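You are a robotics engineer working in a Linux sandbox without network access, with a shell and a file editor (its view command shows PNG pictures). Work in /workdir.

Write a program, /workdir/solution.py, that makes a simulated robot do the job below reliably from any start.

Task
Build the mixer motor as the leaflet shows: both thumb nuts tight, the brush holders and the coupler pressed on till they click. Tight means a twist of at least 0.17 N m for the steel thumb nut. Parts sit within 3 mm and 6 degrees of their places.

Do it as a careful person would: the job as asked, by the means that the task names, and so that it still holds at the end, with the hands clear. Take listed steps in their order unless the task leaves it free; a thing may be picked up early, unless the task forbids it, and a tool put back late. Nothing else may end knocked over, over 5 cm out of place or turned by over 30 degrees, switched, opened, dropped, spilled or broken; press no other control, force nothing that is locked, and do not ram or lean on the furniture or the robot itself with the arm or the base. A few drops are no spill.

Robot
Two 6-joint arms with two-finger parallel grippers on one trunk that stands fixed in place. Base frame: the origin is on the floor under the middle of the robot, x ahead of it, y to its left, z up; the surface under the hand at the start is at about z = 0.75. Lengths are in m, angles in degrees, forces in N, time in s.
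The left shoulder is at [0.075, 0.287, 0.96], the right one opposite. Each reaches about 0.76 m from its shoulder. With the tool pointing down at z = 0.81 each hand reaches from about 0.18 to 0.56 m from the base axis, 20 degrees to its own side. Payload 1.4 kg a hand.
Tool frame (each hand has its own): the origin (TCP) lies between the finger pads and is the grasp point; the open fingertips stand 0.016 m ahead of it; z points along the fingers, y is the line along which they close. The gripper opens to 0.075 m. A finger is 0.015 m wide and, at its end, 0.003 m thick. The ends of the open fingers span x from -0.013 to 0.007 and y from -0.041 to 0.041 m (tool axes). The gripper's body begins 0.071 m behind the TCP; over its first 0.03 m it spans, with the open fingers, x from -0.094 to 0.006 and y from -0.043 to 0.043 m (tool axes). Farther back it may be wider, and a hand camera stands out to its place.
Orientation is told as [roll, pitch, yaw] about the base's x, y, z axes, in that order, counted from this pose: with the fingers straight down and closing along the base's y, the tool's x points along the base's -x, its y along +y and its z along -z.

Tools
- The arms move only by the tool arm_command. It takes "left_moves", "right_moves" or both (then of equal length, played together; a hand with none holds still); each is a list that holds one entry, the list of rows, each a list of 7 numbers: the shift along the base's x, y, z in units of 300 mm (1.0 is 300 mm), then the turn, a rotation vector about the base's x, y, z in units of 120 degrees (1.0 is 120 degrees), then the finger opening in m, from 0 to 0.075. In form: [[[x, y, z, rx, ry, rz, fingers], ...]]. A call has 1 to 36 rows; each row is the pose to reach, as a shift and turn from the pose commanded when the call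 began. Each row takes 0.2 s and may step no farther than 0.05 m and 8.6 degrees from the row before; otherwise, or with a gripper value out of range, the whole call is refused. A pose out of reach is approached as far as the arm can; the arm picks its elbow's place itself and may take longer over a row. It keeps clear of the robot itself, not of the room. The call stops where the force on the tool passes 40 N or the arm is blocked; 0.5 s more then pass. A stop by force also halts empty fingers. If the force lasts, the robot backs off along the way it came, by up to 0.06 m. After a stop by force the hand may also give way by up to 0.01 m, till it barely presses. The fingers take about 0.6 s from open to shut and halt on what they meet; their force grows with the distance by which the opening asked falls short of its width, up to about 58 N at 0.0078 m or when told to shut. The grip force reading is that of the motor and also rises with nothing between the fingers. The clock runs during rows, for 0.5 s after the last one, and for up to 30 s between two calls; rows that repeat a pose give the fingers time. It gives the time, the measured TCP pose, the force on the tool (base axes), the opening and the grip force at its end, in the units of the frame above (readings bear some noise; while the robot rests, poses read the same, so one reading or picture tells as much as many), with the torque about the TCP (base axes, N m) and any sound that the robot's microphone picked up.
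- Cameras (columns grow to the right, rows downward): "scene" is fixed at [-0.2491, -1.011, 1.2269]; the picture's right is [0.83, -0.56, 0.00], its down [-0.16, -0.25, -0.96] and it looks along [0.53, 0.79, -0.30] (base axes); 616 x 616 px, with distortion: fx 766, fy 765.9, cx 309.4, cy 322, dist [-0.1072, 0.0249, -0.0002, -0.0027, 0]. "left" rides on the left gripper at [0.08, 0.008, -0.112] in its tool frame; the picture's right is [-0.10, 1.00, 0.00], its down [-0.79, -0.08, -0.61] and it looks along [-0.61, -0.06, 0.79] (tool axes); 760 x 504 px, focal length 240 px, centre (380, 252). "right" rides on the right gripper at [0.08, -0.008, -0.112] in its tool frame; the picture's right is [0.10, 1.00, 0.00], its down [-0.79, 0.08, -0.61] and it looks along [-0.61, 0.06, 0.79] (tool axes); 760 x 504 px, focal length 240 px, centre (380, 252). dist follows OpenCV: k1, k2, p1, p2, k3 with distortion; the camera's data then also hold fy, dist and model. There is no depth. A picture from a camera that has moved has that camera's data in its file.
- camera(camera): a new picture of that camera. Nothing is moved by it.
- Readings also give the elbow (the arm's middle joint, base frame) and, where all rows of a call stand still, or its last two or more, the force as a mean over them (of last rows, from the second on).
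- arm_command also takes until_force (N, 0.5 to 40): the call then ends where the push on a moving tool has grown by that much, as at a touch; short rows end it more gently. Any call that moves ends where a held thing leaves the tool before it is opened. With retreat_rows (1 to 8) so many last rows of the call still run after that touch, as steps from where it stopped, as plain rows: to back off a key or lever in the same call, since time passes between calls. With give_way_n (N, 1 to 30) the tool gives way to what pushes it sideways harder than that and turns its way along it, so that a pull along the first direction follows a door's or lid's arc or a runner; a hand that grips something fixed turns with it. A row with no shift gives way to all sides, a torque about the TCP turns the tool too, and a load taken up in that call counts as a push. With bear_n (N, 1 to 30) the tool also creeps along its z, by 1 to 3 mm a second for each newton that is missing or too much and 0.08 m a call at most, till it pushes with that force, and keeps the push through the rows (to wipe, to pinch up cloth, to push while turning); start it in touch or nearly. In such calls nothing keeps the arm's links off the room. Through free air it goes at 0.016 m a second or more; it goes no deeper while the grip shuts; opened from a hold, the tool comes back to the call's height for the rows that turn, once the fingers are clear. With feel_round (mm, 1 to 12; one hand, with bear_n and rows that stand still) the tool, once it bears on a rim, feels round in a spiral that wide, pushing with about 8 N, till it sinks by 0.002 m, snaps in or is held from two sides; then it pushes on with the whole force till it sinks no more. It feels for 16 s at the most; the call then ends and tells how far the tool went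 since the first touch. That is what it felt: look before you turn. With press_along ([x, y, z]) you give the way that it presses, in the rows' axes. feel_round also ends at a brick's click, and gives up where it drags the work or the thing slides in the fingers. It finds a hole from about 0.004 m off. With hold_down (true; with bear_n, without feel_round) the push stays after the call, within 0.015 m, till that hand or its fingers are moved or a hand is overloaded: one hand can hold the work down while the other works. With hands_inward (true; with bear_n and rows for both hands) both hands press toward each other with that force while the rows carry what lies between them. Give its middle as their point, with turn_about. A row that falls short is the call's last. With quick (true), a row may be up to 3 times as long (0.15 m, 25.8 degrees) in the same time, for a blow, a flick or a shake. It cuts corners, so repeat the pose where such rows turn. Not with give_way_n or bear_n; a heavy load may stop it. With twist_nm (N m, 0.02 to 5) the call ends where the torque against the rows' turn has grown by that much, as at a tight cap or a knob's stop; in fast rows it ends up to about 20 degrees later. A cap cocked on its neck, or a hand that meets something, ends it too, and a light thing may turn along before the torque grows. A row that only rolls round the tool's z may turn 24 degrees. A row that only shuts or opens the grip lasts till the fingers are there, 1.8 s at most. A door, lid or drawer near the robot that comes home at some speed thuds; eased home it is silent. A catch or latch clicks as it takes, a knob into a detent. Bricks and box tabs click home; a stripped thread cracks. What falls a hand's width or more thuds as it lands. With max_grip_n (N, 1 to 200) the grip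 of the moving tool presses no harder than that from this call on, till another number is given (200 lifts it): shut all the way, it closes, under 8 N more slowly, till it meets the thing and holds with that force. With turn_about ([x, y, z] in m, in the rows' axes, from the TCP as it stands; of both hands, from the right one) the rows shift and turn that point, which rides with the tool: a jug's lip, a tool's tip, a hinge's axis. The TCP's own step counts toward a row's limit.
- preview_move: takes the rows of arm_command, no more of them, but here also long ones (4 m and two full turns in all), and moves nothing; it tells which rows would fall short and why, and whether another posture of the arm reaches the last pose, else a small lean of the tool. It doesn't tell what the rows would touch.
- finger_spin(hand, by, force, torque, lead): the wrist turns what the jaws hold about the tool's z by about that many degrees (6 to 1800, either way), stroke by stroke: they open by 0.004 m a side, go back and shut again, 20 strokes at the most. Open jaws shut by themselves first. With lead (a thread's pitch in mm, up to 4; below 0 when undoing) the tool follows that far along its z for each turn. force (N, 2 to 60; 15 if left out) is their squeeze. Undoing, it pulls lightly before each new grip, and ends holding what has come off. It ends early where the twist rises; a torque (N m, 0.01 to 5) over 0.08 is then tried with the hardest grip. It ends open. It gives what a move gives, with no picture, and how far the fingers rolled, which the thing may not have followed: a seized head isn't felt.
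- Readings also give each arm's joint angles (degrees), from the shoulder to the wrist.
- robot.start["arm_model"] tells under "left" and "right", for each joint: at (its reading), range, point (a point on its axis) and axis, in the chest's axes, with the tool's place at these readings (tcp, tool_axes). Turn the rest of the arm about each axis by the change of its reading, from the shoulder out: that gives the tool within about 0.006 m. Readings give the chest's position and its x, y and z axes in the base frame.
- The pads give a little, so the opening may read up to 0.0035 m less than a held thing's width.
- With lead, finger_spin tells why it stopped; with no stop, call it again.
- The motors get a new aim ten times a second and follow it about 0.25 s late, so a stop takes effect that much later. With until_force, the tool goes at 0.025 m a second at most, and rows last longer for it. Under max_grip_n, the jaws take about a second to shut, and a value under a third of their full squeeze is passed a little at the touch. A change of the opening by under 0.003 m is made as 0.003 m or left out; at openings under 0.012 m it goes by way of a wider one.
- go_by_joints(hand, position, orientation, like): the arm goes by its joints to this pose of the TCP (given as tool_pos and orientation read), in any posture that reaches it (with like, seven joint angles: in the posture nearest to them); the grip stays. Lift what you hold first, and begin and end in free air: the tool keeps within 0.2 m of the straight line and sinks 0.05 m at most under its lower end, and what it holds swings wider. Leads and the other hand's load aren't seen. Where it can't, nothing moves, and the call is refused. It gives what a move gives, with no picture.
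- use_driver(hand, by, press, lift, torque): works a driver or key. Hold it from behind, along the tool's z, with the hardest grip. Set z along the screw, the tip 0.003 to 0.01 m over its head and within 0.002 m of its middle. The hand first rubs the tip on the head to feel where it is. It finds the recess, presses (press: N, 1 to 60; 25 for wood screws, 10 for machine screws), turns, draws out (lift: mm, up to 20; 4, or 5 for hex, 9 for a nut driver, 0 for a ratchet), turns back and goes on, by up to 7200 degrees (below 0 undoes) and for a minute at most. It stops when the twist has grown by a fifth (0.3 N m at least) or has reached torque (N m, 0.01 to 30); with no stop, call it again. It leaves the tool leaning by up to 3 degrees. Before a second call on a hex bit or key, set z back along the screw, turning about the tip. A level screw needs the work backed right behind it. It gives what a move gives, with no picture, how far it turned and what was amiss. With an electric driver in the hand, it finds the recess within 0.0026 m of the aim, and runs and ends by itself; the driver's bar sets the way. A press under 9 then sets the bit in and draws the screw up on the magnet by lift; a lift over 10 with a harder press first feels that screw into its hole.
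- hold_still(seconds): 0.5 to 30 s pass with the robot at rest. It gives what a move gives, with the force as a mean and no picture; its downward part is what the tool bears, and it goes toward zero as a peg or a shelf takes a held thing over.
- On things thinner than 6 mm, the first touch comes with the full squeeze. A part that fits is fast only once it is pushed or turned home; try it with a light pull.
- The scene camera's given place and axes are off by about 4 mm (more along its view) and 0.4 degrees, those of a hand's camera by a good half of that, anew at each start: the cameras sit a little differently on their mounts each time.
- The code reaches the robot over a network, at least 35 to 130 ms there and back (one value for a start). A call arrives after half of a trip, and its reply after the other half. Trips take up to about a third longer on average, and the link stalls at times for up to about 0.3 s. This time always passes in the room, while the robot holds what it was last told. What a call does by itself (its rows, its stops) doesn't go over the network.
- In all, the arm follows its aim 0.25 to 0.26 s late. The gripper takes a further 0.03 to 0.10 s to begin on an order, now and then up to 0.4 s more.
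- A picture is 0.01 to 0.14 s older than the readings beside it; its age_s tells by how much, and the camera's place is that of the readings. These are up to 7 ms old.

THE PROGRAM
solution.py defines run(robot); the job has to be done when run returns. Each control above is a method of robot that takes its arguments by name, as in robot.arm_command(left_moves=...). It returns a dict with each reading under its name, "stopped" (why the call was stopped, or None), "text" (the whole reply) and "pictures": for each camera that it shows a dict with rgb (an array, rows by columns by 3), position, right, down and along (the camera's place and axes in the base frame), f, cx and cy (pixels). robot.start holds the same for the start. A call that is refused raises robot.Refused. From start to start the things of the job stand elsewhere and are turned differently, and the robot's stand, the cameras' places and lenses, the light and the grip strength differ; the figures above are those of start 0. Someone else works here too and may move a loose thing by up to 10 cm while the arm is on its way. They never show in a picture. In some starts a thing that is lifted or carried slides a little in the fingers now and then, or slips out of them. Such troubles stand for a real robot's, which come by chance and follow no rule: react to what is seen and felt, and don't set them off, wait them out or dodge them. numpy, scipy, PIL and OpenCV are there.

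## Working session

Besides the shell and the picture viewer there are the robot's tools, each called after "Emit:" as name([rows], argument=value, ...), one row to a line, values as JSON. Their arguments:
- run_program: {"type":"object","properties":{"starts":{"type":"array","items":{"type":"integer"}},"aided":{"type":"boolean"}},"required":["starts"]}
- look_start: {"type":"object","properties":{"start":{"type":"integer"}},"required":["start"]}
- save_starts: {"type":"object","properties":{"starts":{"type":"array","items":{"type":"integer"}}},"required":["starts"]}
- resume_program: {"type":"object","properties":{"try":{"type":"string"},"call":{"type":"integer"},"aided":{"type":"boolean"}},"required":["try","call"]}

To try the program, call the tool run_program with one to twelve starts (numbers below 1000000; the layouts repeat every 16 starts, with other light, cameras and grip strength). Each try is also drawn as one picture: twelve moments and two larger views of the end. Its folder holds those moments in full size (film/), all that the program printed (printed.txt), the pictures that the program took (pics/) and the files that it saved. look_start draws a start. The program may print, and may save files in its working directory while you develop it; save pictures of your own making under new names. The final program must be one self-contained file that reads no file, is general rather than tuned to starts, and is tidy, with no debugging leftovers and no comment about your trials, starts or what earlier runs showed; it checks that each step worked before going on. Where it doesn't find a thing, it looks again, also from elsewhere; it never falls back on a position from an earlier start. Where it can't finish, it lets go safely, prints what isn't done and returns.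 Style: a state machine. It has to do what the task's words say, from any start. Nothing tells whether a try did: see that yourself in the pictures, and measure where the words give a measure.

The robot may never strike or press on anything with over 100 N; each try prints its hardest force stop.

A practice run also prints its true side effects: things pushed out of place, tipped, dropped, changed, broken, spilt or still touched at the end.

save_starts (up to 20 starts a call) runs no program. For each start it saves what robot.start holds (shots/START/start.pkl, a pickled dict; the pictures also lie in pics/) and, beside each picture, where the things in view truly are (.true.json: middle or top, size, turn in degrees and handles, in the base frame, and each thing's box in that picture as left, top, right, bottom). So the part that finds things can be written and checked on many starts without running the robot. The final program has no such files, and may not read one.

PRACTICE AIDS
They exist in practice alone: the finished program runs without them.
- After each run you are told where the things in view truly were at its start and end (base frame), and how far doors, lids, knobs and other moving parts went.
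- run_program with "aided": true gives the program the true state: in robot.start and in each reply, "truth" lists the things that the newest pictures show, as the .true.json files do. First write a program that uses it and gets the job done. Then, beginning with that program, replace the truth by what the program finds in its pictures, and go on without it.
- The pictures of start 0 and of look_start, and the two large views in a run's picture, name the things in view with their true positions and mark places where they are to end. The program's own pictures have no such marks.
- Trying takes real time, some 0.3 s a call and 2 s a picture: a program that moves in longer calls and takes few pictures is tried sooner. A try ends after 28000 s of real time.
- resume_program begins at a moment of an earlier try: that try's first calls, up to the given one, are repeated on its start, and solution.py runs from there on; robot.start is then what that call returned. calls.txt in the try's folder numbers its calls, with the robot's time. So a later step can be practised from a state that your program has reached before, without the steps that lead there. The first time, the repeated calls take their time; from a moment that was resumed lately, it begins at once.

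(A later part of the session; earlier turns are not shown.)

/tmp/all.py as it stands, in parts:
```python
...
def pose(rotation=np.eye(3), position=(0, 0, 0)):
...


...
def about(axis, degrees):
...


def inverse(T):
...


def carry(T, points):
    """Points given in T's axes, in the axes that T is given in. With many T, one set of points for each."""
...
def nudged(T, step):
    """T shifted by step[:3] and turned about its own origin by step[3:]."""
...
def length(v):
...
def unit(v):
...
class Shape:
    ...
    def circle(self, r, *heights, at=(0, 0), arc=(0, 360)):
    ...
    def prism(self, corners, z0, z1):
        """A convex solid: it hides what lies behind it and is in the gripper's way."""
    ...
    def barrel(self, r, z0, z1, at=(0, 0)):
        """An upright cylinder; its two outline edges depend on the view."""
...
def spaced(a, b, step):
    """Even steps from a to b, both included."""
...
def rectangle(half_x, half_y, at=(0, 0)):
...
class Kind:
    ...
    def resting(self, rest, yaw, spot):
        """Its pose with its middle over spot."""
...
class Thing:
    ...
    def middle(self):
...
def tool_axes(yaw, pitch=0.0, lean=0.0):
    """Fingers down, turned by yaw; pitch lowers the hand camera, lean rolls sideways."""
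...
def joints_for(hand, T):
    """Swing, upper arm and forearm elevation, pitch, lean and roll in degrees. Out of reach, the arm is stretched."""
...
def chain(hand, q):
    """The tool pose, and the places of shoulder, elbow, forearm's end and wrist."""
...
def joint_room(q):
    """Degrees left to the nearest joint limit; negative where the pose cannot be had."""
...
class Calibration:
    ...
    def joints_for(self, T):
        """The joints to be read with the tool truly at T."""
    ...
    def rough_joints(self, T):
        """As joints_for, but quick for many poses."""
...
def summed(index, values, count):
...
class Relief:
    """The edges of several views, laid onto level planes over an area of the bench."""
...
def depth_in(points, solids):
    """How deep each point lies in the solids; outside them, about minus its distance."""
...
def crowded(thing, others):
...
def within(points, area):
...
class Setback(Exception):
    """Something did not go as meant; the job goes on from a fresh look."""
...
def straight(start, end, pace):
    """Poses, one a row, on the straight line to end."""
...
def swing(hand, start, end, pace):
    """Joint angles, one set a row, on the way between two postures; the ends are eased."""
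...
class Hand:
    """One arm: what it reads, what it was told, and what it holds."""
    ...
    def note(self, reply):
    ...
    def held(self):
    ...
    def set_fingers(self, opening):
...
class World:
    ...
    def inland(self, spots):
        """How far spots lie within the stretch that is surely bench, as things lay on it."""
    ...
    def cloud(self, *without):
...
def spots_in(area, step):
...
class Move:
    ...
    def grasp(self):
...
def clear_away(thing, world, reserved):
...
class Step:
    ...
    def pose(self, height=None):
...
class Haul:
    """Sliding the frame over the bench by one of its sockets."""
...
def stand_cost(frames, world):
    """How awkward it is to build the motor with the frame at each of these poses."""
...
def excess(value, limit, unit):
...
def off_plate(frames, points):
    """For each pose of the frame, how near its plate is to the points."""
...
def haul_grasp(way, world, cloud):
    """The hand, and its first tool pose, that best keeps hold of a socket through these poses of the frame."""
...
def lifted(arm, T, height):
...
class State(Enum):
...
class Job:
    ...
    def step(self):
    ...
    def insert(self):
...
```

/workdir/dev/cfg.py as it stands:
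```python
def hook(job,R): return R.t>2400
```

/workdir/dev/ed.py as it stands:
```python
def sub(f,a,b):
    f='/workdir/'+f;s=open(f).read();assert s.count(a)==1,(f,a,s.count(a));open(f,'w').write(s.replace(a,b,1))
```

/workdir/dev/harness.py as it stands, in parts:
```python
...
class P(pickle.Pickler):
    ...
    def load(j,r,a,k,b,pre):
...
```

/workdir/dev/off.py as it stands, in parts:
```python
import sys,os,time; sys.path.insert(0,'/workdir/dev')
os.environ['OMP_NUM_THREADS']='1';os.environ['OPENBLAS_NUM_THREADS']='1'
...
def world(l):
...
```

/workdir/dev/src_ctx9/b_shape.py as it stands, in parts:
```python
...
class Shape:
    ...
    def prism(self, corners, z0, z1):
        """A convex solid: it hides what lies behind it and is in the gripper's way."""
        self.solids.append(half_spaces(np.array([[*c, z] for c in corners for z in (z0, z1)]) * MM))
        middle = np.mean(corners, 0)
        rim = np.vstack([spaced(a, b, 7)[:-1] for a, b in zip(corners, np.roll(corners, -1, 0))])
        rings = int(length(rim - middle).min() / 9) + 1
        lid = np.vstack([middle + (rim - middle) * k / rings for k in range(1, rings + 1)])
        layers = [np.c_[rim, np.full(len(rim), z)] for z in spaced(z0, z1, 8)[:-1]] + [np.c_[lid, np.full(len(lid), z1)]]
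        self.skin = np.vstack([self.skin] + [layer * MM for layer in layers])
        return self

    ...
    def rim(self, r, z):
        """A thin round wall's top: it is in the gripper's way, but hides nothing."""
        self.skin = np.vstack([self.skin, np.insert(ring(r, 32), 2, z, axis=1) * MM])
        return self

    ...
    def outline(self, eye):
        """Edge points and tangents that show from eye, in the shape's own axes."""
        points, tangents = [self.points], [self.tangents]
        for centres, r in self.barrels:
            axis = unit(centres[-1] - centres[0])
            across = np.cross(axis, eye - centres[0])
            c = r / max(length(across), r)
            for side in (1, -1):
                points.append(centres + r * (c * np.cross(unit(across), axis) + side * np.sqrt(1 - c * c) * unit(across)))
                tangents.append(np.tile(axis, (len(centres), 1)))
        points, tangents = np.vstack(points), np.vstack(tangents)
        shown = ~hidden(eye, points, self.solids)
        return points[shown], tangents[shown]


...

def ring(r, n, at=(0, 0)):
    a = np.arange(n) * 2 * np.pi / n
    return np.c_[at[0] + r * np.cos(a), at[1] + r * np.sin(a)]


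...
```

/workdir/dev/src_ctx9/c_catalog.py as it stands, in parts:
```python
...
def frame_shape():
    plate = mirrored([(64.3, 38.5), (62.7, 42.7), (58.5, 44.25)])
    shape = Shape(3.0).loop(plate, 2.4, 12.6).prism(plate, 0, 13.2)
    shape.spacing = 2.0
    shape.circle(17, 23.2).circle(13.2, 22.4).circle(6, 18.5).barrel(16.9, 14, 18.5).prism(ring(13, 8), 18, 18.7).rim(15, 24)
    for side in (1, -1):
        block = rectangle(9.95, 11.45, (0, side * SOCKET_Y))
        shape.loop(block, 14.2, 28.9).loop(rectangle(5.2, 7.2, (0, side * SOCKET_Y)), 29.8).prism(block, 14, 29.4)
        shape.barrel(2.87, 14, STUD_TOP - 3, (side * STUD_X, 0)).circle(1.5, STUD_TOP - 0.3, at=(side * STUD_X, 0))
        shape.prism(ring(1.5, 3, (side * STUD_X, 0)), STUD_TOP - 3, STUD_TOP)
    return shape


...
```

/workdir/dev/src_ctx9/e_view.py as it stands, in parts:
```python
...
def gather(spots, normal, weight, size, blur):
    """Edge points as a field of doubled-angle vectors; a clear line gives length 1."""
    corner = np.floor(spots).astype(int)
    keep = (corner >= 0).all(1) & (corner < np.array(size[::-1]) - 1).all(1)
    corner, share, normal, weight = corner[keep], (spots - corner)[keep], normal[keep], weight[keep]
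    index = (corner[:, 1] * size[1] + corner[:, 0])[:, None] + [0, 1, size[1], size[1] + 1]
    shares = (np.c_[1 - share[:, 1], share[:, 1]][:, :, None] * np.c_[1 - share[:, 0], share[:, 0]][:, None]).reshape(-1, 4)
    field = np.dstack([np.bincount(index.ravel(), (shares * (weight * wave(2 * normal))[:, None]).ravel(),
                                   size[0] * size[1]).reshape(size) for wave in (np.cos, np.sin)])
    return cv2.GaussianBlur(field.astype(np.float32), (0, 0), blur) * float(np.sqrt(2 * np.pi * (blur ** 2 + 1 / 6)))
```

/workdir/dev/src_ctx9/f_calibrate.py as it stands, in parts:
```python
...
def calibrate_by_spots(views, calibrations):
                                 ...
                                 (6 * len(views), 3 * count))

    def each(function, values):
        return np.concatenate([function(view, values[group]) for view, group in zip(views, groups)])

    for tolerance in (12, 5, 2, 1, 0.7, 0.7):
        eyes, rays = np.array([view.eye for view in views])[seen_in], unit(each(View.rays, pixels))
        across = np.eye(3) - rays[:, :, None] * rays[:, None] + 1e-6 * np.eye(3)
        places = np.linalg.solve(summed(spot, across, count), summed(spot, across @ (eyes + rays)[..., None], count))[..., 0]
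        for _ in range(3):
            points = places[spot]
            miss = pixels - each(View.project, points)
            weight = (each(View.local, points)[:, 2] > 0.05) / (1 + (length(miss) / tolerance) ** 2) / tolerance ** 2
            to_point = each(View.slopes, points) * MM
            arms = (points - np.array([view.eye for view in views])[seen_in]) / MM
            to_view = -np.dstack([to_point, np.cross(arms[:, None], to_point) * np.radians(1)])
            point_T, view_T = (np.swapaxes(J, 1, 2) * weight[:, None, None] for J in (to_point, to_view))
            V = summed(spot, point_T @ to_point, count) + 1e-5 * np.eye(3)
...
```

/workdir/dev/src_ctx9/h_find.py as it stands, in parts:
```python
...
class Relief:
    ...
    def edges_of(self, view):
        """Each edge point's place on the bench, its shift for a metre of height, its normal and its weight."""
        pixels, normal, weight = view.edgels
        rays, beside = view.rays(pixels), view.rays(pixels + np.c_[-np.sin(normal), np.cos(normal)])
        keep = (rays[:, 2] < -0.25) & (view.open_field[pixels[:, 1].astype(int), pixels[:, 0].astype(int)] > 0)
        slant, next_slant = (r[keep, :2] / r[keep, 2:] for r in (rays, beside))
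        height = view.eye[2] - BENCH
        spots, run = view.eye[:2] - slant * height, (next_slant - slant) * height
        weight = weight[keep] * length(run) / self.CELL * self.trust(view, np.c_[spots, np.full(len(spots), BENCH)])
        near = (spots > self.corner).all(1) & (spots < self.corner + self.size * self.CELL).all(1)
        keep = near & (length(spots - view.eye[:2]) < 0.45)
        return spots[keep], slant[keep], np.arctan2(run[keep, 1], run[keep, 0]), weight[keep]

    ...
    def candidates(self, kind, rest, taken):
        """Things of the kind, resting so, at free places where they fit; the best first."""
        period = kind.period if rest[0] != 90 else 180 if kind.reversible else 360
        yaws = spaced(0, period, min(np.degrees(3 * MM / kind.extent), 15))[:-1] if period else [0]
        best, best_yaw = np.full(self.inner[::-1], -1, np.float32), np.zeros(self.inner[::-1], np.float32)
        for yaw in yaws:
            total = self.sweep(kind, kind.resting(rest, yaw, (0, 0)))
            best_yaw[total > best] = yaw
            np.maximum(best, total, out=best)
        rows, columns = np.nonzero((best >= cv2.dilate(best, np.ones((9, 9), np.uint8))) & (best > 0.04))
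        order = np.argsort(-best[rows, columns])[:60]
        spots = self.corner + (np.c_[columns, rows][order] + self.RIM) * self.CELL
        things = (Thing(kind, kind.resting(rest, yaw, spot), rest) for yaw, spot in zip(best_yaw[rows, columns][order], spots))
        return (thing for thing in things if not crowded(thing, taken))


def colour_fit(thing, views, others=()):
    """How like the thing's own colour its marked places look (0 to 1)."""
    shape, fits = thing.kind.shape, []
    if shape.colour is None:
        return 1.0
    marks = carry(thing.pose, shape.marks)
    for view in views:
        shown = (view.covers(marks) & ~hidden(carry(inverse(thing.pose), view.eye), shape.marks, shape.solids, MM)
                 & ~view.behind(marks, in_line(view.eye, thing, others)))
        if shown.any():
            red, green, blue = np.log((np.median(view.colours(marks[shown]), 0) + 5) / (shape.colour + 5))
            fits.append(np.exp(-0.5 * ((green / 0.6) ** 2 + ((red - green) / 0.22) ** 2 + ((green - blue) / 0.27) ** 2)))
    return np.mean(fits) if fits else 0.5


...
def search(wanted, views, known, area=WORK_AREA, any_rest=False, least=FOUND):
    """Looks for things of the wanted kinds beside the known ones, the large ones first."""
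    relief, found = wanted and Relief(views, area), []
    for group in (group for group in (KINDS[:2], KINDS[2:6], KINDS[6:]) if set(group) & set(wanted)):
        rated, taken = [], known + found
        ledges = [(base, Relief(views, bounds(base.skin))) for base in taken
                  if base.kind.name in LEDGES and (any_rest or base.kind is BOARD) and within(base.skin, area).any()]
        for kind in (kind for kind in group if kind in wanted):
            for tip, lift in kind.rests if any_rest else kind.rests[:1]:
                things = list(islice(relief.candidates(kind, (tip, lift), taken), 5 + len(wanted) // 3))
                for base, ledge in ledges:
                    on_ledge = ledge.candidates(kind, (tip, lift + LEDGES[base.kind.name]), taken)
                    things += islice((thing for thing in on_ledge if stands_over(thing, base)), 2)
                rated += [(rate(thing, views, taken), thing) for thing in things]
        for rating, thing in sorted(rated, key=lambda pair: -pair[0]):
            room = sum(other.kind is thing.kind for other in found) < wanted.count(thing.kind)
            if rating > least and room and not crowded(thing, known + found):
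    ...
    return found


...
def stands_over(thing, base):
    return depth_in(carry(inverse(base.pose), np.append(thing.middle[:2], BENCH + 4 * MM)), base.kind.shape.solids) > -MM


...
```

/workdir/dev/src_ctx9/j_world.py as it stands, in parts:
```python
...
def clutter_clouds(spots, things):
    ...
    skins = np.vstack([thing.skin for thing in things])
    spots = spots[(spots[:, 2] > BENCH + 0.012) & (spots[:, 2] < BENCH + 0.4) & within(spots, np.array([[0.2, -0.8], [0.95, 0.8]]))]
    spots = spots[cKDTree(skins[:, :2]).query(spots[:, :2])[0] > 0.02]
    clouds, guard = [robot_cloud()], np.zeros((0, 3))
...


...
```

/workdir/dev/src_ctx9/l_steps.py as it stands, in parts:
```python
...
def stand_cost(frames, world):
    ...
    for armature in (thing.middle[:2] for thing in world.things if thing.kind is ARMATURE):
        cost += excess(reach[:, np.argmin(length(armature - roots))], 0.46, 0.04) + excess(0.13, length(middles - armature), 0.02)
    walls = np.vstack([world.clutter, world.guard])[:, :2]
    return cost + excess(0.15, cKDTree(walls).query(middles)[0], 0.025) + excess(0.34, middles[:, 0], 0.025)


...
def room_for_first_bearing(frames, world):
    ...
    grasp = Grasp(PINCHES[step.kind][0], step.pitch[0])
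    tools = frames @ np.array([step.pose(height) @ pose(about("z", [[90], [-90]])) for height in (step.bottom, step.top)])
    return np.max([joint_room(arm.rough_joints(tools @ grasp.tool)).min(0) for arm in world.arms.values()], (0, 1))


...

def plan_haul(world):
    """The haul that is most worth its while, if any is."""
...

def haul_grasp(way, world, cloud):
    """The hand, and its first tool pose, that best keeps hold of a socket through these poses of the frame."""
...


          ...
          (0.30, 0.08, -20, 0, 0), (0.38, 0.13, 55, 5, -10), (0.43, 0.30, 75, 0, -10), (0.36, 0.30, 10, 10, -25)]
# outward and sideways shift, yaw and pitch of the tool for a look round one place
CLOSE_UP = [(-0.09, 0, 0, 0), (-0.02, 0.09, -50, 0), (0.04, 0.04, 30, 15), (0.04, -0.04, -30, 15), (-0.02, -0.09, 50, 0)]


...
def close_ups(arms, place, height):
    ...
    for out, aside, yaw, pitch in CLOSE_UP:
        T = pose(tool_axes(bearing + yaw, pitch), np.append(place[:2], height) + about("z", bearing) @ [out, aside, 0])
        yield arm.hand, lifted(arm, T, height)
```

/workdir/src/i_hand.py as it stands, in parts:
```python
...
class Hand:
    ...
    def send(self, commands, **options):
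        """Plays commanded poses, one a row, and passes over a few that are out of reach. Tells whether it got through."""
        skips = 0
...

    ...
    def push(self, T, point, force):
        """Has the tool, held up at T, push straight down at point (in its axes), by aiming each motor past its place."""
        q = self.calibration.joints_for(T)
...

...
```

```bash
cd /workdir; cat > /tmp/e2.py <<'E'
import sys; sys.path.insert(0,'/workdir/dev')
from ed import sub
B,C,E,F,Hf,I,W,L,J=['src/%s.py'%n for n in 'b_shape c_catalog e_view f_calibrate h_find i_hand j_world l_steps m_job'.split()]
sub(B,'''        layers = [np.c_[rim, np.full(len(rim), z)] for z in spaced(z0, z1, 8)[:-1]] + [np.c_[lid, np.full(len(lid), z1)]]
''','''        layers = [at_height(rim, z) for z in spaced(z0, z1, 8)[:-1]] + [at_height(lid, z1)]
''')
sub(B,"np.insert(ring(r, 32), 2, z, axis=1) * MM","at_height(ring(r, 32), z) * MM")
sub(B,'''def ring(r, n''','''def at_height(spots, z):
    return np.insert(spots, 2, z, axis=-1)


def ring(r, n''')
sub(B,'''            c = r / max(length(across), r)
            for side in (1, -1):
                points.append(centres + r * (c * np.cross(unit(across), axis) + side * np.sqrt(1 - c * c) * unit(across)))
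''','''            c, across = r / max(length(across), r), unit(across)
            for side in (1, -1):
                points.append(centres + r * (c * np.cross(across, axis) + side * np.sqrt(1 - c * c) * across))
''')
sub(C,'''    shape.circle(17, 23.2).circle(13.2, 22.4).circle(6, 18.5).barrel(16.9, 14, 18.5).prism(ring(13, 8), 18, 18.7).rim(15, 24)
''','''    shape.circle(17, 23.2).circle(13.2, 22.4).circle(6, 18.5).barrel(16.9, 14, 18.5)
    shape.prism(ring(13, 8), 18, 18.7).rim(15, 24)
''')
sub(E,'''    shares = (np.c_[1 - share[:, 1], share[:, 1]][:, :, None] * np.c_[1 - share[:, 0], share[:, 0]][:, None]).reshape(-1, 4)
''','''    x, y = share.T
    shares = np.c_[(1 - y) * (1 - x), (1 - y) * x, y * (1 - x), y * x]
''')
sub(F,'''        places = np.linalg.solve(summed(spot, across, count), summed(spot, across @ (eyes + rays)[..., None], count))[..., 0]
''','''        nearest = across @ (eyes + rays)[..., None]
        places = np.linalg.solve(summed(spot, across, count), summed(spot, nearest, count))[..., 0]
''')
sub(Hf,'''        things = (Thing(kind, kind.resting(rest, yaw, spot), rest) for yaw, spot in zip(best_yaw[rows, columns][order], spots))
        return (thing for thing in things if not crowded(thing, taken))
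''','''        for yaw, spot in zip(best_yaw[rows, columns][order], spots):
            thing = Thing(kind, kind.resting(rest, yaw, spot), rest)
            if not crowded(thing, taken):
                yield thing
''')
sub(Hf,'''            fits.append(np.exp(-0.5 * ((green / 0.6) ** 2 + ((red - green) / 0.22) ** 2 + ((green - blue) / 0.27) ** 2)))
''','''            misses = np.array([green / 0.6, (red - green) / 0.22, (green - blue) / 0.27])
            fits.append(np.exp(-0.5 * misses @ misses))
''')
sub(Hf,'''    return depth_in(carry(inverse(base.pose), np.append(thing.middle[:2], BENCH + 4 * MM)), base.kind.shape.solids) > -MM
''','''    foot = at_height(thing.middle[:2], BENCH + 4 * MM)
    return depth_in(carry(inverse(base.pose), foot), base.kind.shape.solids) > -MM
''')
sub(Hf,'''    relief, found = wanted and Relief(views, area), []
''','''    if not wanted:
        return []
    relief, found = Relief(views, area), []
''')
sub(Hf,"np.c_[spots, np.full(len(spots), BENCH)]","at_height(spots, BENCH)")
sub(I,'''"""Plays commanded poses, one a row, and passes over a few that are out of reach. Tells whether it got through."""''','''"""Plays commanded poses, one a row, passing over a few that are out of reach. Tells whether it got through."""''')
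sub(I,'''"""Has the tool, held up at T, push straight down at point (in its axes), by aiming each motor past its place."""''','''"""Has the tool, held up at T, push straight down at point (in its axes): each motor aims past its place."""''')
sub(W,'''    spots = spots[(spots[:, 2] > BENCH + 0.012) & (spots[:, 2] < BENCH + 0.4) & within(spots, np.array([[0.2, -0.8], [0.95, 0.8]]))]
''','''    spots = spots[((spots > [0.2, -0.8, BENCH + 0.012]) & (spots < [0.95, 0.8, BENCH + 0.4])).all(1)]
''')
sub(L,'''        cost += excess(reach[:, np.argmin(length(armature - roots))], 0.46, 0.04) + excess(0.13, length(middles - armature), 0.02)
''','''        cost += excess(reach[:, np.argmin(length(armature - roots))], 0.46, 0.04)
        cost += excess(0.13, length(middles - armature), 0.02)
''')
sub(L,'''    tools = frames @ np.array([step.pose(height) @ pose(about("z", [[90], [-90]])) for height in (step.bottom, step.top)])
    return np.max([joint_room(arm.rough_joints(tools @ grasp.tool)).min(0) for arm in world.arms.values()], (0, 1))
''','''    on_frame = np.array([step.pose(height) @ pose(about("z", [[90], [-90]])) for height in (step.bottom, step.top)])
    tools = frames @ on_frame @ grasp.tool
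    return np.max([joint_room(arm.rough_joints(tools)).min(0) for arm in world.arms.values()], (0, 1))
''')
a=open('/workdir/'+L).read()
i=a.index('def plan_haul(world):');k=a.index('def haul_grasp(')
a=a[:i]+'''def worthwhile_hauls(world):
    """The steps of the frame that gain more than they cost, and what each of them gains."""
    frame = world.motor.pose
    corners = carry(nudged(frame, HAULS), at_height(rectangle(*PLATE), 0))[..., :2]
    hauls = HAULS[(world.inland(corners).min(1) > -0.005) & (length(HAULS[:, :3]) < 0.28)]
    cost = stand_cost(nudged(frame, hauls), world) + 3 + hauls[:, 5] ** 2 + 10 * length(hauls[:, :3])
    gain = stand_cost(frame[None], world) - cost
    return hauls[gain > 0], gain[gain > 0]


def plan_haul(world):
    """The haul that is most worth its while, if any is."""
    hauls, gain = worthwhile_hauls(world)
    if not len(hauls):
        return None
    ways, blocks = np.array([nudged(world.motor.pose, share * hauls) for share in np.linspace(0, 1, 9)]), {}
    for thing in world.things:
        room = np.min([off_plate(frames, thing.skin) for frames in ways], 0)
        blocks[thing] = room < (0.012 if thing.kind is BOARD else 0.02)
        gain[blocks[thing]] -= np.inf if thing.kind in (BOARD, ARMATURE) else 1 + (thing.kind.radius / 0.025) ** 2
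    for _ in range(30):
        best = np.argmax(gain)
        if gain[best] <= 0:
            break
        gain[best], way = 0, ways[::2, best]
        blockers = [thing for thing in world.things if blocks[thing][best]]
        hand, tool = haul_grasp(way, world, world.cloud(world.motor, *blockers))
        if hand is None:
            continue
        if not blockers:
            return Haul(hand, tool, way[-1], None)
        swept = carry(way, at_height(spots_in([-PLATE, PLATE], 0.015), 0))[..., :2].reshape(-1, 2)
        largest = max(blockers, key=lambda thing: thing.kind.radius)
        clearing = clear_away(largest, world, [swept])
        if clearing:
            return Haul(hand, tool, way[-1], clearing)
        gain[blocks[largest]] = 0
    return None


'''+a[k:]
open('/workdir/'+L,'w').write(a)
sub(L,'''        T = pose(tool_axes(bearing + yaw, pitch), np.append(place[:2], height) + about("z", bearing) @ [out, aside, 0])
        yield arm.hand, lifted(arm, T, height)''','''        position = at_height(place[:2], height) + about("z", bearing) @ [out, aside, 0]
        yield arm.hand, lifted(arm, pose(tool_axes(bearing + yaw, pitch), position), height)''')
sub(L,"# outward and sideways shift, yaw and pitch of the tool for a look round one place\nCLOSE_UP = [(-0.09, 0, 0, 0), (-0.02, 0.09, -50, 0), (0.04, 0.04, 30, 15), (0.04, -0.04, -30, 15), (-0.02, -0.09, 50, 0)]","# outward and sideways shift, yaw and pitch of the tool for a look round one place\nCLOSE_UP = [(-0.09, 0, 0, 0), (-0.02, 0.09, -50, 0), (0.04, 0.04, 30, 15), (0.04, -0.04, -30, 15),\n            (-0.02, -0.09, 50, 0)]")
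E
python3 /tmp/e2.py; awk 'length($0)>120 {print FILENAME":"FNR": "length($0)}' src/*.py; cat dev/t6.py | head -30
```

```text
from off import *
Rb.Refused=KeyError
for s in map(int,sys.argv[1:]):
    j=Job(Rb);j.world=W=world(s);out=[];t0=time.time()
    while len(out)<45:
        try: st=j.plan()
        except Setback as e:
            out.append(j.stages[0][0].kind.name[:5]+' FAIL');step=j.stages[0].pop();j.stages=[x for x in j.stages if x];W.add_fitted(Thing(step.kind,step.pose()));W.things.remove([t for t in W.things if t.kind is step.kind][0]);continue
        if st is State.FINISH: break
        if st is State.PLAN: out.append('guard');continue
        if st is State.HAUL: out.append('HAUL %s %s %d>%d'%(j.hauling.hand[0],j.hauling.goal[:2,3],heading(W.motor.pose),heading(j.hauling.goal)));W.motor.pose=j.hauling.goal;j.hauls+=1;continue
        m=j.move;t=m.source.thing;out.append('%s %s%d %.0f%s%s'%(t.kind.name[:3],m.hand[0],m.grasp.pitch,m.cost,'' if j.step else '>','!' if m.source.finger_gap<PICK_GAP else ''))
        W.things.remove(t)
        if j.step:
            if t.kind is NUT: y=longest_stroke(W.arms[m.hand],W.motor.pose@j.step.pose(),m.grasp,m.target.cloud);out[-1]+=' s%d'%(y[0]-y[-1])
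            j.tick_off()
        else: u=m.target.thing;W.things.append(Thing(u.kind,u.settled,u.rest))
    print(s,'%.0fs'%(time.time()-t0),'|'.join(out),flush=True)
```

```bash
cd /workdir; cat > dev/cfg_drop.py <<'E'
DROPS={0:[ARMATURE,BLUE,BRIDGE,NUT,FAN,COUPLER],1:[BEARING,HOLDER,STATOR,ARMATURE,COUPLER],2:[HOLDER,BRASS,ARMATURE,BRIDGE,FAN],3:[BEARING,STATOR,BLUE,NUT,COUPLER],
       4:[BRASS,ARMATURE,NUT,FAN,COUPLER],5:[BEARING,HOLDER,BRASS,BLUE,BRIDGE],6:[STATOR,ARMATURE,BRIDGE,NUT,FAN],7:[HOLDER,BRASS,BLUE,NUT,BEARING,COUPLER]}
def hook(job,R):
    if not hasattr(Hand,'plain_follow'):
        start=int(os.getcwd().split('start')[-1].split('_')[0]);todo=list(DROPS[start%8]);rng=np.random.default_rng(start);Hand.plain_follow=Hand.follow
        def follow(h,postures,pace=.04):
            j=R.job
            if not(j.state is State.BRING and h.load and j.step and h.load.kind in todo): return h.plain_follow(postures,pace)
            todo.remove(h.load.kind)
            legs=zip([joints_for(h.name,h.command)]+postures,postures);C=chain(h.name,np.vstack([swing(h.name,a,b,pace) for a,b in legs]))[0]
            C=np.vstack([straight(a,b,.049) for a,b in zip([h.command,*C],C)]);k=int(rng.uniform(.1,.85)*len(C));n=min(k+3,len(C),36);k=max(n-3,0)
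            rows=np.c_[gap(h.command,C[:n])/ROW_UNITS,np.where(np.arange(n)>=k,min(h.width+.012,.075),h.opening)]
            h.note(R.arm_command(**{h.name+'_moves':[rows.tolist()]}));h.command=C[n-1];h.set_fingers(h.opening)
            print('   #%d DROPPED'%R.n,h.load.kind.name,'row',k,'of',len(C),'at',h.held.middle,'motor',j.world.motor.middle)
            raise Setback('dropped on purpose')
        Hand.follow=follow
    return R.t>2300 or job.setbacks>6
E
cp dev/cfg_drop.py dev/cfg.py; cd dev; timeout 300 python3 t6.py 3 9 | cut -c1-400; cat sum.py
```

```text
3 33s sta r0 0>|HAUL r [ 0.4  -0.03] 95>119|bea l-16 2|bru r0 16>|bru r56 12>|bru l0 1|bru l8 17>|bru r56 13>|bru r4 2|bra r4 1|bra r-4 1|sta r0 0|arm r12 0|blu r4 1|blu l20 2|bri l12 0|thu r0 8 s150|thu r0 9 s132|bea r0 1|fan l12 0|cou l-4 1
9 27s bru l0 0>|blu r0 0>|HAUL r [0.4  0.06] 179>-156|bea r-16 2|bru l56 13>|bru l4 1|bru l-44 14>|bru l4 2|bra r8 1|bra r24 2|sta l0 0|arm r24 1|blu l0 1|blu r24 2|bri l4 0|thu r0 11>|thu l0 7 s174|thu r20 16>|thu l0 11 s108|bea l0 1|fan l4 0|cou l-8 2
import sys,glob,re
for d in sorted(glob.glob('/workdir/runs/%s_start*'%sys.argv[1]),key=lambda d:int(d.split('start')[-1])):
    L=open(d+'/out.txt').read().split('\n');st=[l for l in L if l.startswith('==')];print('#####',d.split('/')[-1],st[-1][:50])
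    cur='';oor=0
    for l in L:
        if l.startswith('=='):
            cur=l.split()[1]
            oor=0
            if ' PICK ' in l: part=' '.join(l.split()[6:]).split(' cost')[0]
        elif re.search(r'Setback|UPDATE|  truth \[|Traceback|Error|Not done|is built|could not',l): 'truth []' in l or print('  ',cur,re.sub(r'stopped in row.*left the tool.*','SLIP',l)[:250], '<'+part+'>' if 'Setback' in l and 'part' in dir() else '')
        elif 'out of reach' in l:
            if not oor: print('  ',l[:180])
            oor+=1
        elif 'arm_command' in l and 'torque grew' not in l and 'left the tool' not in l and '} None' not in l and not re.search(r'heard: (snap|click)',l): print('  ',l[:200])
```

Emit:
run_program(starts=[64,65,66,67,68,69,70,71], aided=true)

```text
start 64: the program ran to its end; ended at 1793 s after 1201 calls; force stops 0; side effects: none; picture: runs/031_start64/film.png
truly, at the start (base frame, m): motor frame middle [0.485, 0.047, 0.804], turned -96.0 degrees; ball bearing middle [0.401, 0.122, 0.755], turned -180.0 degrees; ball bearing middle [0.455, -0.065, 0.755], turned 107.0 degrees; long brass pillar middle [0.404, -0.007, 0.769], turned -178.0 degrees; short blue pillar middle [0.454, -0.191, 0.76], turned 66.0 degrees; long brass pillar middle [0.342, -0.148, 0.769], turned 108.0 degrees; short blue pillar middle [0.314, -0.271, 0.76], turned -60.0 degrees; stator middle [0.366, 0.348, 0.766], turned 129.0 degrees; armature middle [0.5, -0.132, 0.811], turned 93.0 degrees; bearing bridge middle [0.484, 0.2, 0.756], turned 164.0 degrees; cooling fan middle [0.486, 0.377, 0.759], turned 145.0 degrees; brush holder middle [0.593, -0.06, 0.758], turned -5.0 degrees; steel thumb nut middle [0.417, -0.36, 0.757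], turned 46.0 degrees; brush holder middle [0.435, -0.288, 0.758], turned 20.0 degrees; steel thumb nut middle [0.36, -0.049, 0.757], turned -161.0 degrees; black coupler middle [0.579, 0.05, 0.759], turned 145.0 degrees
truly, at the end (base frame, m): motor frame middle [0.399, 0.046, 0.804], turned -119.0 degrees; ball bearing middle [0.399, 0.045, 0.855], turned -144.0 degrees; ball bearing middle [0.399, 0.045, 0.774], turned 167.0 degrees; long brass pillar middle [0.379, 0.011, 0.783], turned -141.0 degrees; short blue pillar middle [0.379, 0.011, 0.832], turned -80.0 degrees; long brass pillar middle [0.418, 0.08, 0.783], turned -25.0 degrees; short blue pillar middle [0.418, 0.08, 0.832], turned 52.0 degrees; stator middle [0.398, 0.045, 0.812], turned 61.0 degrees; armature middle [0.399, 0.045, 0.829], turned -116.0 degrees; bearing bridge middle [0.399, 0.045, 0.848], turned -119.0 degrees; cooling fan middle [0.399, 0.044, 0.869], turned -170.0 degrees; brush holder middle [0.424, 0.032, 0.782], turned -118.0 degrees; steel thumb nut middle [0.418, 0.081, 0.857], turned 89.0 degrees; brush holder middle [0.375, 0.059, 0.782], turned -119.0 degrees; steel thumb nut middle [0.38, 0.01, 0.857], turned -75.0 degrees; black coupler middle [0.399, 0.045, 0.888], turned 179.0 degrees
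end State.END left 0 t 1793.0 calls 1201 real 2424

start 65: the program ran to its end; ended at 1097 s after 807 calls; force stops 0; side effects: none; picture: runs/031_start65/film.png
truly, at the start (base frame, m): motor frame middle [0.529, -0.022, 0.804], turned 167.0 degrees; ball bearing middle [0.399, 0.271, 0.755], turned -171.0 degrees; ball bearing middle [0.581, 0.128, 0.755], turned -88.0 degrees; long brass pillar middle [0.619, -0.279, 0.769], turned 1.0 degrees; short blue pillar middle [0.408, -0.398, 0.76], turned -12.0 degrees; long brass pillar middle [0.429, -0.119, 0.769], turned 81.0 degrees; short blue pillar middle [0.402, -0.001, 0.76], turned 80.0 degrees; stator middle [0.474, 0.169, 0.766], turned -113.0 degrees; armature middle [0.467, -0.357, 0.811], turned 171.0 degrees; bearing bridge middle [0.427, 0.382, 0.756], turned 2.0 degrees; cooling fan middle [0.341, 0.041, 0.759], turned -66.0 degrees; brush holder middle [0.483, -0.269, 0.758], turned 138.0 degrees; steel thumb nut middle [0.446, -0.16, 0.757], turned 106.0 degrees; brush holder middle [0.6, -0.231, 0.758], turned -122.0 degrees; steel thumb nut middle [0.393, -0.239, 0.757], turned -35.0 degrees; black coupler middle [0.592, 0.268, 0.759], turned -148.0 degrees
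truly, at the end (base frame, m): motor frame middle [0.415, -0.076, 0.804], turned -167.0 degrees; ball bearing middle [0.415, -0.076, 0.774], turned 159.0 degrees; ball bearing middle [0.581, 0.128, 0.755], turned -88.0 degrees; long brass pillar middle [0.455, -0.066, 0.783], turned 17.0 degrees; short blue pillar middle [0.408, -0.398, 0.76], turned -12.0 degrees; long brass pillar middle [0.377, -0.085, 0.783], turned 111.0 degrees; short blue pillar middle [0.385, -0.178, 0.76], turned 87.0 degrees; stator middle [0.415, -0.075, 0.812], turned 13.0 degrees; armature middle [0.468, -0.207, 0.767], turned -177.0 degrees; bearing bridge middle [0.427, 0.382, 0.756], turned 2.0 degrees; cooling fan middle [0.341, 0.041, 0.759], turned -66.0 degrees; brush holder middle [0.422, -0.103, 0.783], turned 13.0 degrees; steel thumb nut middle [0.446, -0.16, 0.757], turned 106.0 degrees; brush holder middle [0.409, -0.048, 0.782], turned -166.0 degrees; steel thumb nut middle [0.393, -0.239, 0.757], turned -35.0 degrees; black coupler middle [0.592, 0.268, 0.759], turned -148.0 degrees
end State.RECOVER left 9 t 1096.6 calls 807 real 1268

start 66: the program ran to its end; ended at 2110 s after 1519 calls; force stops 0; side effects: none; picture: runs/031_start66/film.png
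truly, at the start (base frame, m): motor frame middle [0.41, 0.037, 0.804], turned -96.0 degrees; ball bearing middle [0.447, 0.344, 0.755], turned 143.0 degrees; ball bearing middle [0.234, -0.092, 0.755], turned -29.0 degrees; long brass pillar middle [0.486, 0.206, 0.769], turned -89.0 degrees; short blue pillar middle [0.334, 0.023, 0.76], turned 97.0 degrees; long brass pillar middle [0.254, -0.004, 0.769], turned -25.0 degrees; short blue pillar middle [0.272, -0.297, 0.76], turned 68.0 degrees; stator middle [0.236, 0.163, 0.766], turned 111.0 degrees; armature middle [0.374, -0.083, 0.811], turned -154.0 degrees; bearing bridge middle [0.402, 0.19, 0.756], turned 15.0 degrees; cooling fan middle [0.338, 0.374, 0.759], turned 93.0 degrees; brush holder middle [0.462, -0.356, 0.758], turned -41.0 degrees; steel thumb nut middle [0.495, 0.061, 0.757], turned -114.0 degrees; brush holder middle [0.368, -0.302, 0.758], turned -130.0 degrees; steel thumb nut middle [0.273, -0.172, 0.757], turned -178.0 degrees; black coupler middle [0.324, 0.29, 0.759], turned 113.0 degrees
truly, at the end (base frame, m): motor frame middle [0.368, 0.047, 0.804], turned -121.0 degrees; ball bearing middle [0.368, 0.047, 0.855], turned 144.0 degrees; ball bearing middle [0.368, 0.047, 0.774], turned 164.0 degrees; long brass pillar middle [0.389, 0.081, 0.783], turned -97.0 degrees; short blue pillar middle [0.348, 0.014, 0.832], turned 69.0 degrees; long brass pillar middle [0.348, 0.014, 0.783], turned -21.0 degrees; short blue pillar middle [0.389, 0.081, 0.832], turned 52.0 degrees; stator middle [0.367, 0.047, 0.812], turned 59.0 degrees; armature middle [0.368, 0.047, 0.829], turned -162.0 degrees; bearing bridge middle [0.369, 0.047, 0.848], turned 59.0 degrees; cooling fan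 middle [0.347, 0.255, 0.767], turned 104.0 degrees; brush holder middle [0.392, 0.033, 0.783], turned -121.0 degrees; steel thumb nut middle [0.347, 0.013, 0.857], turned 117.0 degrees; brush holder middle [0.344, 0.062, 0.782], turned 60.0 degrees; steel thumb nut middle [0.389, 0.082, 0.857], turned 177.0 degrees; black coupler middle [0.324, 0.29, 0.759], turned 113.0 degrees
end State.RECOVER left 2 t 2109.8 calls 1519 real 2494

start 67: the program ran to its end; ended at 1664 s after 1225 calls; force stops 0; side effects: white cover is still touched; picture: runs/031_start67/film.png
truly, at the start (base frame, m): motor frame middle [0.455, -0.031, 0.804], turned -84.0 degrees; ball bearing middle [0.391, 0.082, 0.755], turned 142.0 degrees; ball bearing middle [0.324, 0.063, 0.755], turned -69.0 degrees; long brass pillar middle [0.565, -0.241, 0.769], turned 42.0 degrees; short blue pillar middle [0.323, -0.125, 0.76], turned -21.0 degrees; long brass pillar middle [0.279, -0.122, 0.769], turned -111.0 degrees; short blue pillar middle [0.536, 0.011, 0.76], turned -49.0 degrees; stator middle [0.34, -0.032, 0.766], turned -110.0 degrees; armature middle [0.321, -0.299, 0.811], turned 93.0 degrees; bearing bridge middle [0.407, 0.196, 0.756], turned 149.0 degrees; cooling fan middle [0.43, 0.321, 0.759], turned 113.0 degrees; brush holder middle [0.477, 0.107, 0.758], turned 69.0 degrees; steel thumb nut middle [0.396, -0.23, 0.757], turned -135.0 degrees; brush holder middle [0.429, -0.138, 0.758], turned 128.0 degrees; steel thumb nut middle [0.484, -0.413, 0.757], turned 52.0 degrees; black coupler middle [0.28, 0.195, 0.759], turned 46.0 degrees
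truly, at the end (base frame, m): motor frame middle [0.38, -0.029, 0.804], turned -61.0 degrees; ball bearing middle [0.38, -0.029, 0.774], turned -39.0 degrees; ball bearing middle [0.334, 0.06, 0.755], turned -125.0 degrees; long brass pillar middle [0.36, 0.007, 0.783], turned 83.0 degrees; short blue pillar middle [0.36, 0.006, 0.832], turned -139.0 degrees; long brass pillar middle [0.4, -0.064, 0.783], turned -85.0 degrees; short blue pillar middle [0.399, -0.064, 0.832], turned -69.0 degrees; stator middle [0.379, -0.028, 0.812], turned 119.0 degrees; armature middle [0.38, -0.029, 0.829], turned 177.0 degrees; bearing bridge middle [0.379, -0.029, 0.848], turned 119.0 degrees; cooling fan middle [0.43, 0.321, 0.759], turned 113.0 degrees; steel thumb nut middle [0.361, 0.006, 0.857], turned -11.0 degrees; brush holder middle [0.356, -0.042, 0.783], turned 119.0 degrees; steel thumb nut middle [0.493, -0.313, 0.779], turned 94.0 degrees; black coupler middle [0.28, 0.195, 0.759], turned 46.0 degrees; casing middle [0.564, 0.591, 0.759], turned -96.0 degrees
end State.RECOVER left 4 t 1664.4 calls 1225 real 1966

start 68: the program ran to its end; ended at 1049 s after 827 calls; force stops 0; side effects: none; picture: runs/031_start68/film.png
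truly, at the start (base frame, m): motor frame middle [0.505, -0.095, 0.804], turned 88.0 degrees; ball bearing middle [0.422, 0.105, 0.755], turned 98.0 degrees; ball bearing middle [0.508, 0.088, 0.755], turned 171.0 degrees; long brass pillar middle [0.519, -0.25, 0.777], turned 62.0 degrees; short blue pillar middle [0.578, -0.342, 0.76], turned -109.0 degrees; long brass pillar middle [0.611, -0.177, 0.769], turned 140.0 degrees; short blue pillar middle [0.601, -0.267, 0.76], turned -141.0 degrees; stator middle [0.358, -0.116, 0.766], turned 29.0 degrees; armature middle [0.375, -0.289, 0.811], turned -117.0 degrees; bearing bridge middle [0.535, 0.281, 0.756], turned -14.0 degrees; cooling fan middle [0.56, 0.153, 0.759], turned 178.0 degrees; brush holder middle [0.6, -0.112, 0.758], turned -74.0 degrees; steel thumb nut middle [0.474, 0.025, 0.757], turned 165.0 degrees; brush holder middle [0.404, 0.019, 0.758], turned -154.0 degrees; steel thumb nut middle [0.415, -0.322, 0.757], turned 123.0 degrees; black coupler middle [0.587, 0.017, 0.759], turned -178.0 degrees
truly, at the end (base frame, m): motor frame middle [0.391, -0.101, 0.804], turned 64.0 degrees; ball bearing middle [0.391, -0.101, 0.774], turned 136.0 degrees; ball bearing middle [0.508, 0.088, 0.755], turned 171.0 degrees; long brass pillar middle [0.409, -0.065, 0.783], turned 42.0 degrees; short blue pillar middle [0.578, -0.342, 0.76], turned -109.0 degrees; long brass pillar middle [0.373, -0.137, 0.783], turned 116.0 degrees; short blue pillar middle [0.601, -0.267, 0.76], turned -141.0 degrees; stator middle [0.391, -0.101, 0.812], turned 63.0 degrees; armature middle [0.375, -0.103, 0.836], turned -75.0 degrees; bearing bridge middle [0.535, 0.281, 0.756], turned -14.0 degrees; cooling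 fan middle [0.56, 0.153, 0.759], turned 178.0 degrees; brush holder middle [0.366, -0.088, 0.782], turned -117.0 degrees; steel thumb nut middle [0.474, 0.025, 0.757], turned 165.0 degrees; brush holder middle [0.416, -0.113, 0.783], turned 64.0 degrees; steel thumb nut middle [0.415, -0.322, 0.757], turned 123.0 degrees; black coupler middle [0.587, 0.017, 0.759], turned -178.0 degrees
end State.RECOVER left 9 t 1049.0 calls 827 real 1205

start 69: the program ran to its end; ended at 1120 s after 944 calls; force stops 0; side effects: mx long0 on the floor; picture: runs/031_start69/film.png
truly, at the start (base frame, m): motor frame middle [0.56, 0.125, 0.804], turned -179.0 degrees; ball bearing middle [0.56, 0.343, 0.755], turned 117.0 degrees; ball bearing middle [0.638, 0.009, 0.755], turned 16.0 degrees; long brass pillar middle [0.373, 0.0, 0.769], turned -147.0 degrees; short blue pillar middle [0.419, 0.029, 0.76], turned 110.0 degrees; long brass pillar middle [0.475, -0.273, 0.769], turned 160.0 degrees; short blue pillar middle [0.429, -0.277, 0.76], turned -160.0 degrees; stator middle [0.41, 0.267, 0.766], turned -104.0 degrees; armature middle [0.466, -0.112, 0.811], turned 115.0 degrees; bearing bridge middle [0.56, 0.256, 0.756], turned 88.0 degrees; cooling fan middle [0.551, 0.483, 0.759], turned 172.0 degrees; brush holder middle [0.641, 0.267, 0.758], turned 149.0 degrees; steel thumb nut middle [0.529, -0.039, 0.757], turned -139.0 degrees; brush holder middle [0.415, -0.191, 0.758], turned 86.0 degrees; steel thumb nut middle [0.656, -0.228, 0.757], turned -168.0 degrees; black coupler middle [0.513, 0.019, 0.759], turned -62.0 degrees
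truly, at the end (base frame, m): motor frame middle [0.447, 0.143, 0.804], turned -174.0 degrees; ball bearing middle [0.447, 0.143, 0.774], turned -9.0 degrees; ball bearing middle [0.638, 0.009, 0.755], turned 16.0 degrees; long brass pillar middle [1.319, -0.079, 0.006], turned 109.0 degrees; short blue pillar middle [0.419, 0.029, 0.76], turned 110.0 degrees; long brass pillar middle [0.408, 0.139, 0.783], turned -149.0 degrees; short blue pillar middle [0.429, -0.277, 0.76], turned -160.0 degrees; stator middle [0.41, 0.267, 0.766], turned -104.0 degrees; armature middle [0.466, -0.112, 0.811], turned 115.0 degrees; bearing bridge middle [0.56, 0.256, 0.756], turned 88.0 degrees; cooling fan middle [0.551, 0.483, 0.759], turned 172.0 degrees; brush holder middle [0.444, 0.171, 0.783], turned -174.0 degrees; steel thumb nut middle [0.529, -0.039, 0.757], turned -139.0 degrees; brush holder middle [0.45, 0.115, 0.782], turned -174.0 degrees; steel thumb nut middle [0.656, -0.228, 0.757], turned -168.0 degrees; black coupler middle [0.513, 0.019, 0.759], turned -62.0 degrees
end State.RECOVER left 11 t 1119.6 calls 944 real 1305

start 70: the program ran to its end; ended at 2089 s after 1493 calls; force stops 0; side effects: mx nut0 on the floor; mx bridge was dropped, not set down; mx stator was dropped, not set down; mx rotor was dropped, not set down; picture: runs/031_start70/film.png
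truly, at the start (base frame, m): motor frame middle [0.601, 0.037, 0.804], turned 94.0 degrees; ball bearing middle [0.479, 0.414, 0.755], turned -59.0 degrees; ball bearing middle [0.524, 0.334, 0.755], turned -112.0 degrees; long brass pillar middle [0.478, 0.061, 0.769], turned -84.0 degrees; short blue pillar middle [0.476, -0.156, 0.76], turned -16.0 degrees; long brass pillar middle [0.509, -0.004, 0.769], turned -167.0 degrees; short blue pillar middle [0.644, -0.257, 0.76], turned 177.0 degrees; stator middle [0.558, 0.227, 0.766], turned -50.0 degrees; armature middle [0.429, -0.242, 0.811], turned -76.0 degrees; bearing bridge middle [0.388, 0.07, 0.756], turned 100.0 degrees; cooling fan middle [0.624, 0.329, 0.759], turned -83.0 degrees; brush holder middle [0.499, -0.226, 0.758], turned 150.0 degrees; steel thumb nut middle [0.521, -0.142, 0.757], turned 77.0 degrees; brush holder middle [0.374, -0.248, 0.758], turned -155.0 degrees; steel thumb nut middle [0.475, 0.114, 0.757], turned 156.0 degrees; black coupler middle [0.452, 0.186, 0.759], turned -156.0 degrees
truly, at the end (base frame, m): motor frame middle [0.432, -0.051, 0.804], turned 119.0 degrees; ball bearing middle [0.433, -0.051, 0.774], turned 73.0 degrees; ball bearing middle [0.524, 0.334, 0.755], turned -112.0 degrees; long brass pillar middle [0.452, -0.086, 0.783], turned -86.0 degrees; short blue pillar middle [0.452, -0.086, 0.832], turned -11.0 degrees; long brass pillar middle [0.413, -0.016, 0.783], turned -81.0 degrees; short blue pillar middle [0.412, -0.016, 0.832], turned -171.0 degrees; stator middle [0.432, -0.05, 0.812], turned -61.0 degrees; armature middle [0.433, -0.051, 0.829], turned 84.0 degrees; bearing bridge middle [0.432, -0.052, 0.848], turned 119.0 degrees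; cooling fan middle [0.624, 0.329, 0.759], turned -83.0 degrees; brush holder middle [0.457, -0.038, 0.782], turned 119.0 degrees; brush holder middle [0.408, -0.065, 0.782], turned 119.0 degrees; steel thumb nut middle [0.413, -0.016, 0.857], turned -87.0 degrees; black coupler middle [0.44, 0.32, 0.759], turned -156.0 degrees; peg board middle [0.595, -0.175, 0.761], turned -90.0 degrees
end State.RECOVER left 4 t 2089.2 calls 1493 real 2504

start 71: the program ran to its end; ended at 1718 s after 1231 calls; force stops 0; side effects: none; picture: runs/031_start71/film.png
truly, at the start (base frame, m): motor frame middle [0.367, -0.063, 0.804], turned 41.0 degrees; ball bearing middle [0.404, 0.313, 0.755], turned -7.0 degrees; ball bearing middle [0.45, 0.12, 0.755], turned 18.0 degrees; long brass pillar middle [0.308, 0.069, 0.769], turned -54.0 degrees; short blue pillar middle [0.29, -0.353, 0.76], turned 157.0 degrees; long brass pillar middle [0.454, -0.316, 0.769], turned 35.0 degrees; short blue pillar middle [0.34, -0.274, 0.76], turned 137.0 degrees; stator middle [0.338, 0.144, 0.766], turned -163.0 degrees; armature middle [0.309, -0.203, 0.811], turned 16.0 degrees; bearing bridge middle [0.208, -0.029, 0.756], turned 43.0 degrees; cooling fan middle [0.196, 0.13, 0.759], turned -66.0 degrees; brush holder middle [0.45, -0.246, 0.758], turned -165.0 degrees; steel thumb nut middle [0.452, -0.194, 0.757], turned 95.0 degrees; brush holder middle [0.314, -0.473, 0.758], turned -68.0 degrees; steel thumb nut middle [0.253, -0.227, 0.757], turned 34.0 degrees; black coupler middle [0.431, 0.177, 0.759], turned 72.0 degrees
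truly, at the end (base frame, m): motor frame middle [0.366, -0.063, 0.804], turned 40.0 degrees; ball bearing middle [0.366, -0.064, 0.855], turned -168.0 degrees; ball bearing middle [0.366, -0.063, 0.774], turned 22.0 degrees; long brass pillar middle [0.337, -0.089, 0.783], turned -49.0 degrees; short blue pillar middle [0.336, -0.088, 0.832], turned -94.0 degrees; short blue pillar middle [0.396, -0.037, 0.832], turned 148.0 degrees; stator middle [0.365, -0.063, 0.812], turned -140.0 degrees; armature middle [0.366, -0.064, 0.829], turned 43.0 degrees; bearing bridge middle [0.366, -0.063, 0.848], turned 40.0 degrees; cooling fan middle [0.366, -0.064, 0.869], turned -48.0 degrees; brush holder middle [0.348, -0.042, 0.783], turned -139.0 degrees; steel thumb nut middle [0.336, -0.089, 0.857], turned -12.0 degrees; brush holder middle [0.385, -0.084, 0.782], turned -139.0 degrees; steel thumb nut middle [0.397, -0.037, 0.857], turned 92.0 degrees; black coupler middle [0.366, -0.064, 0.888], turned 56.0 degrees; peg board middle [0.395, -0.275, 0.761], turned -90.0 degrees
end State.END left 0 t 1717.8 calls 1231 real 2385
```

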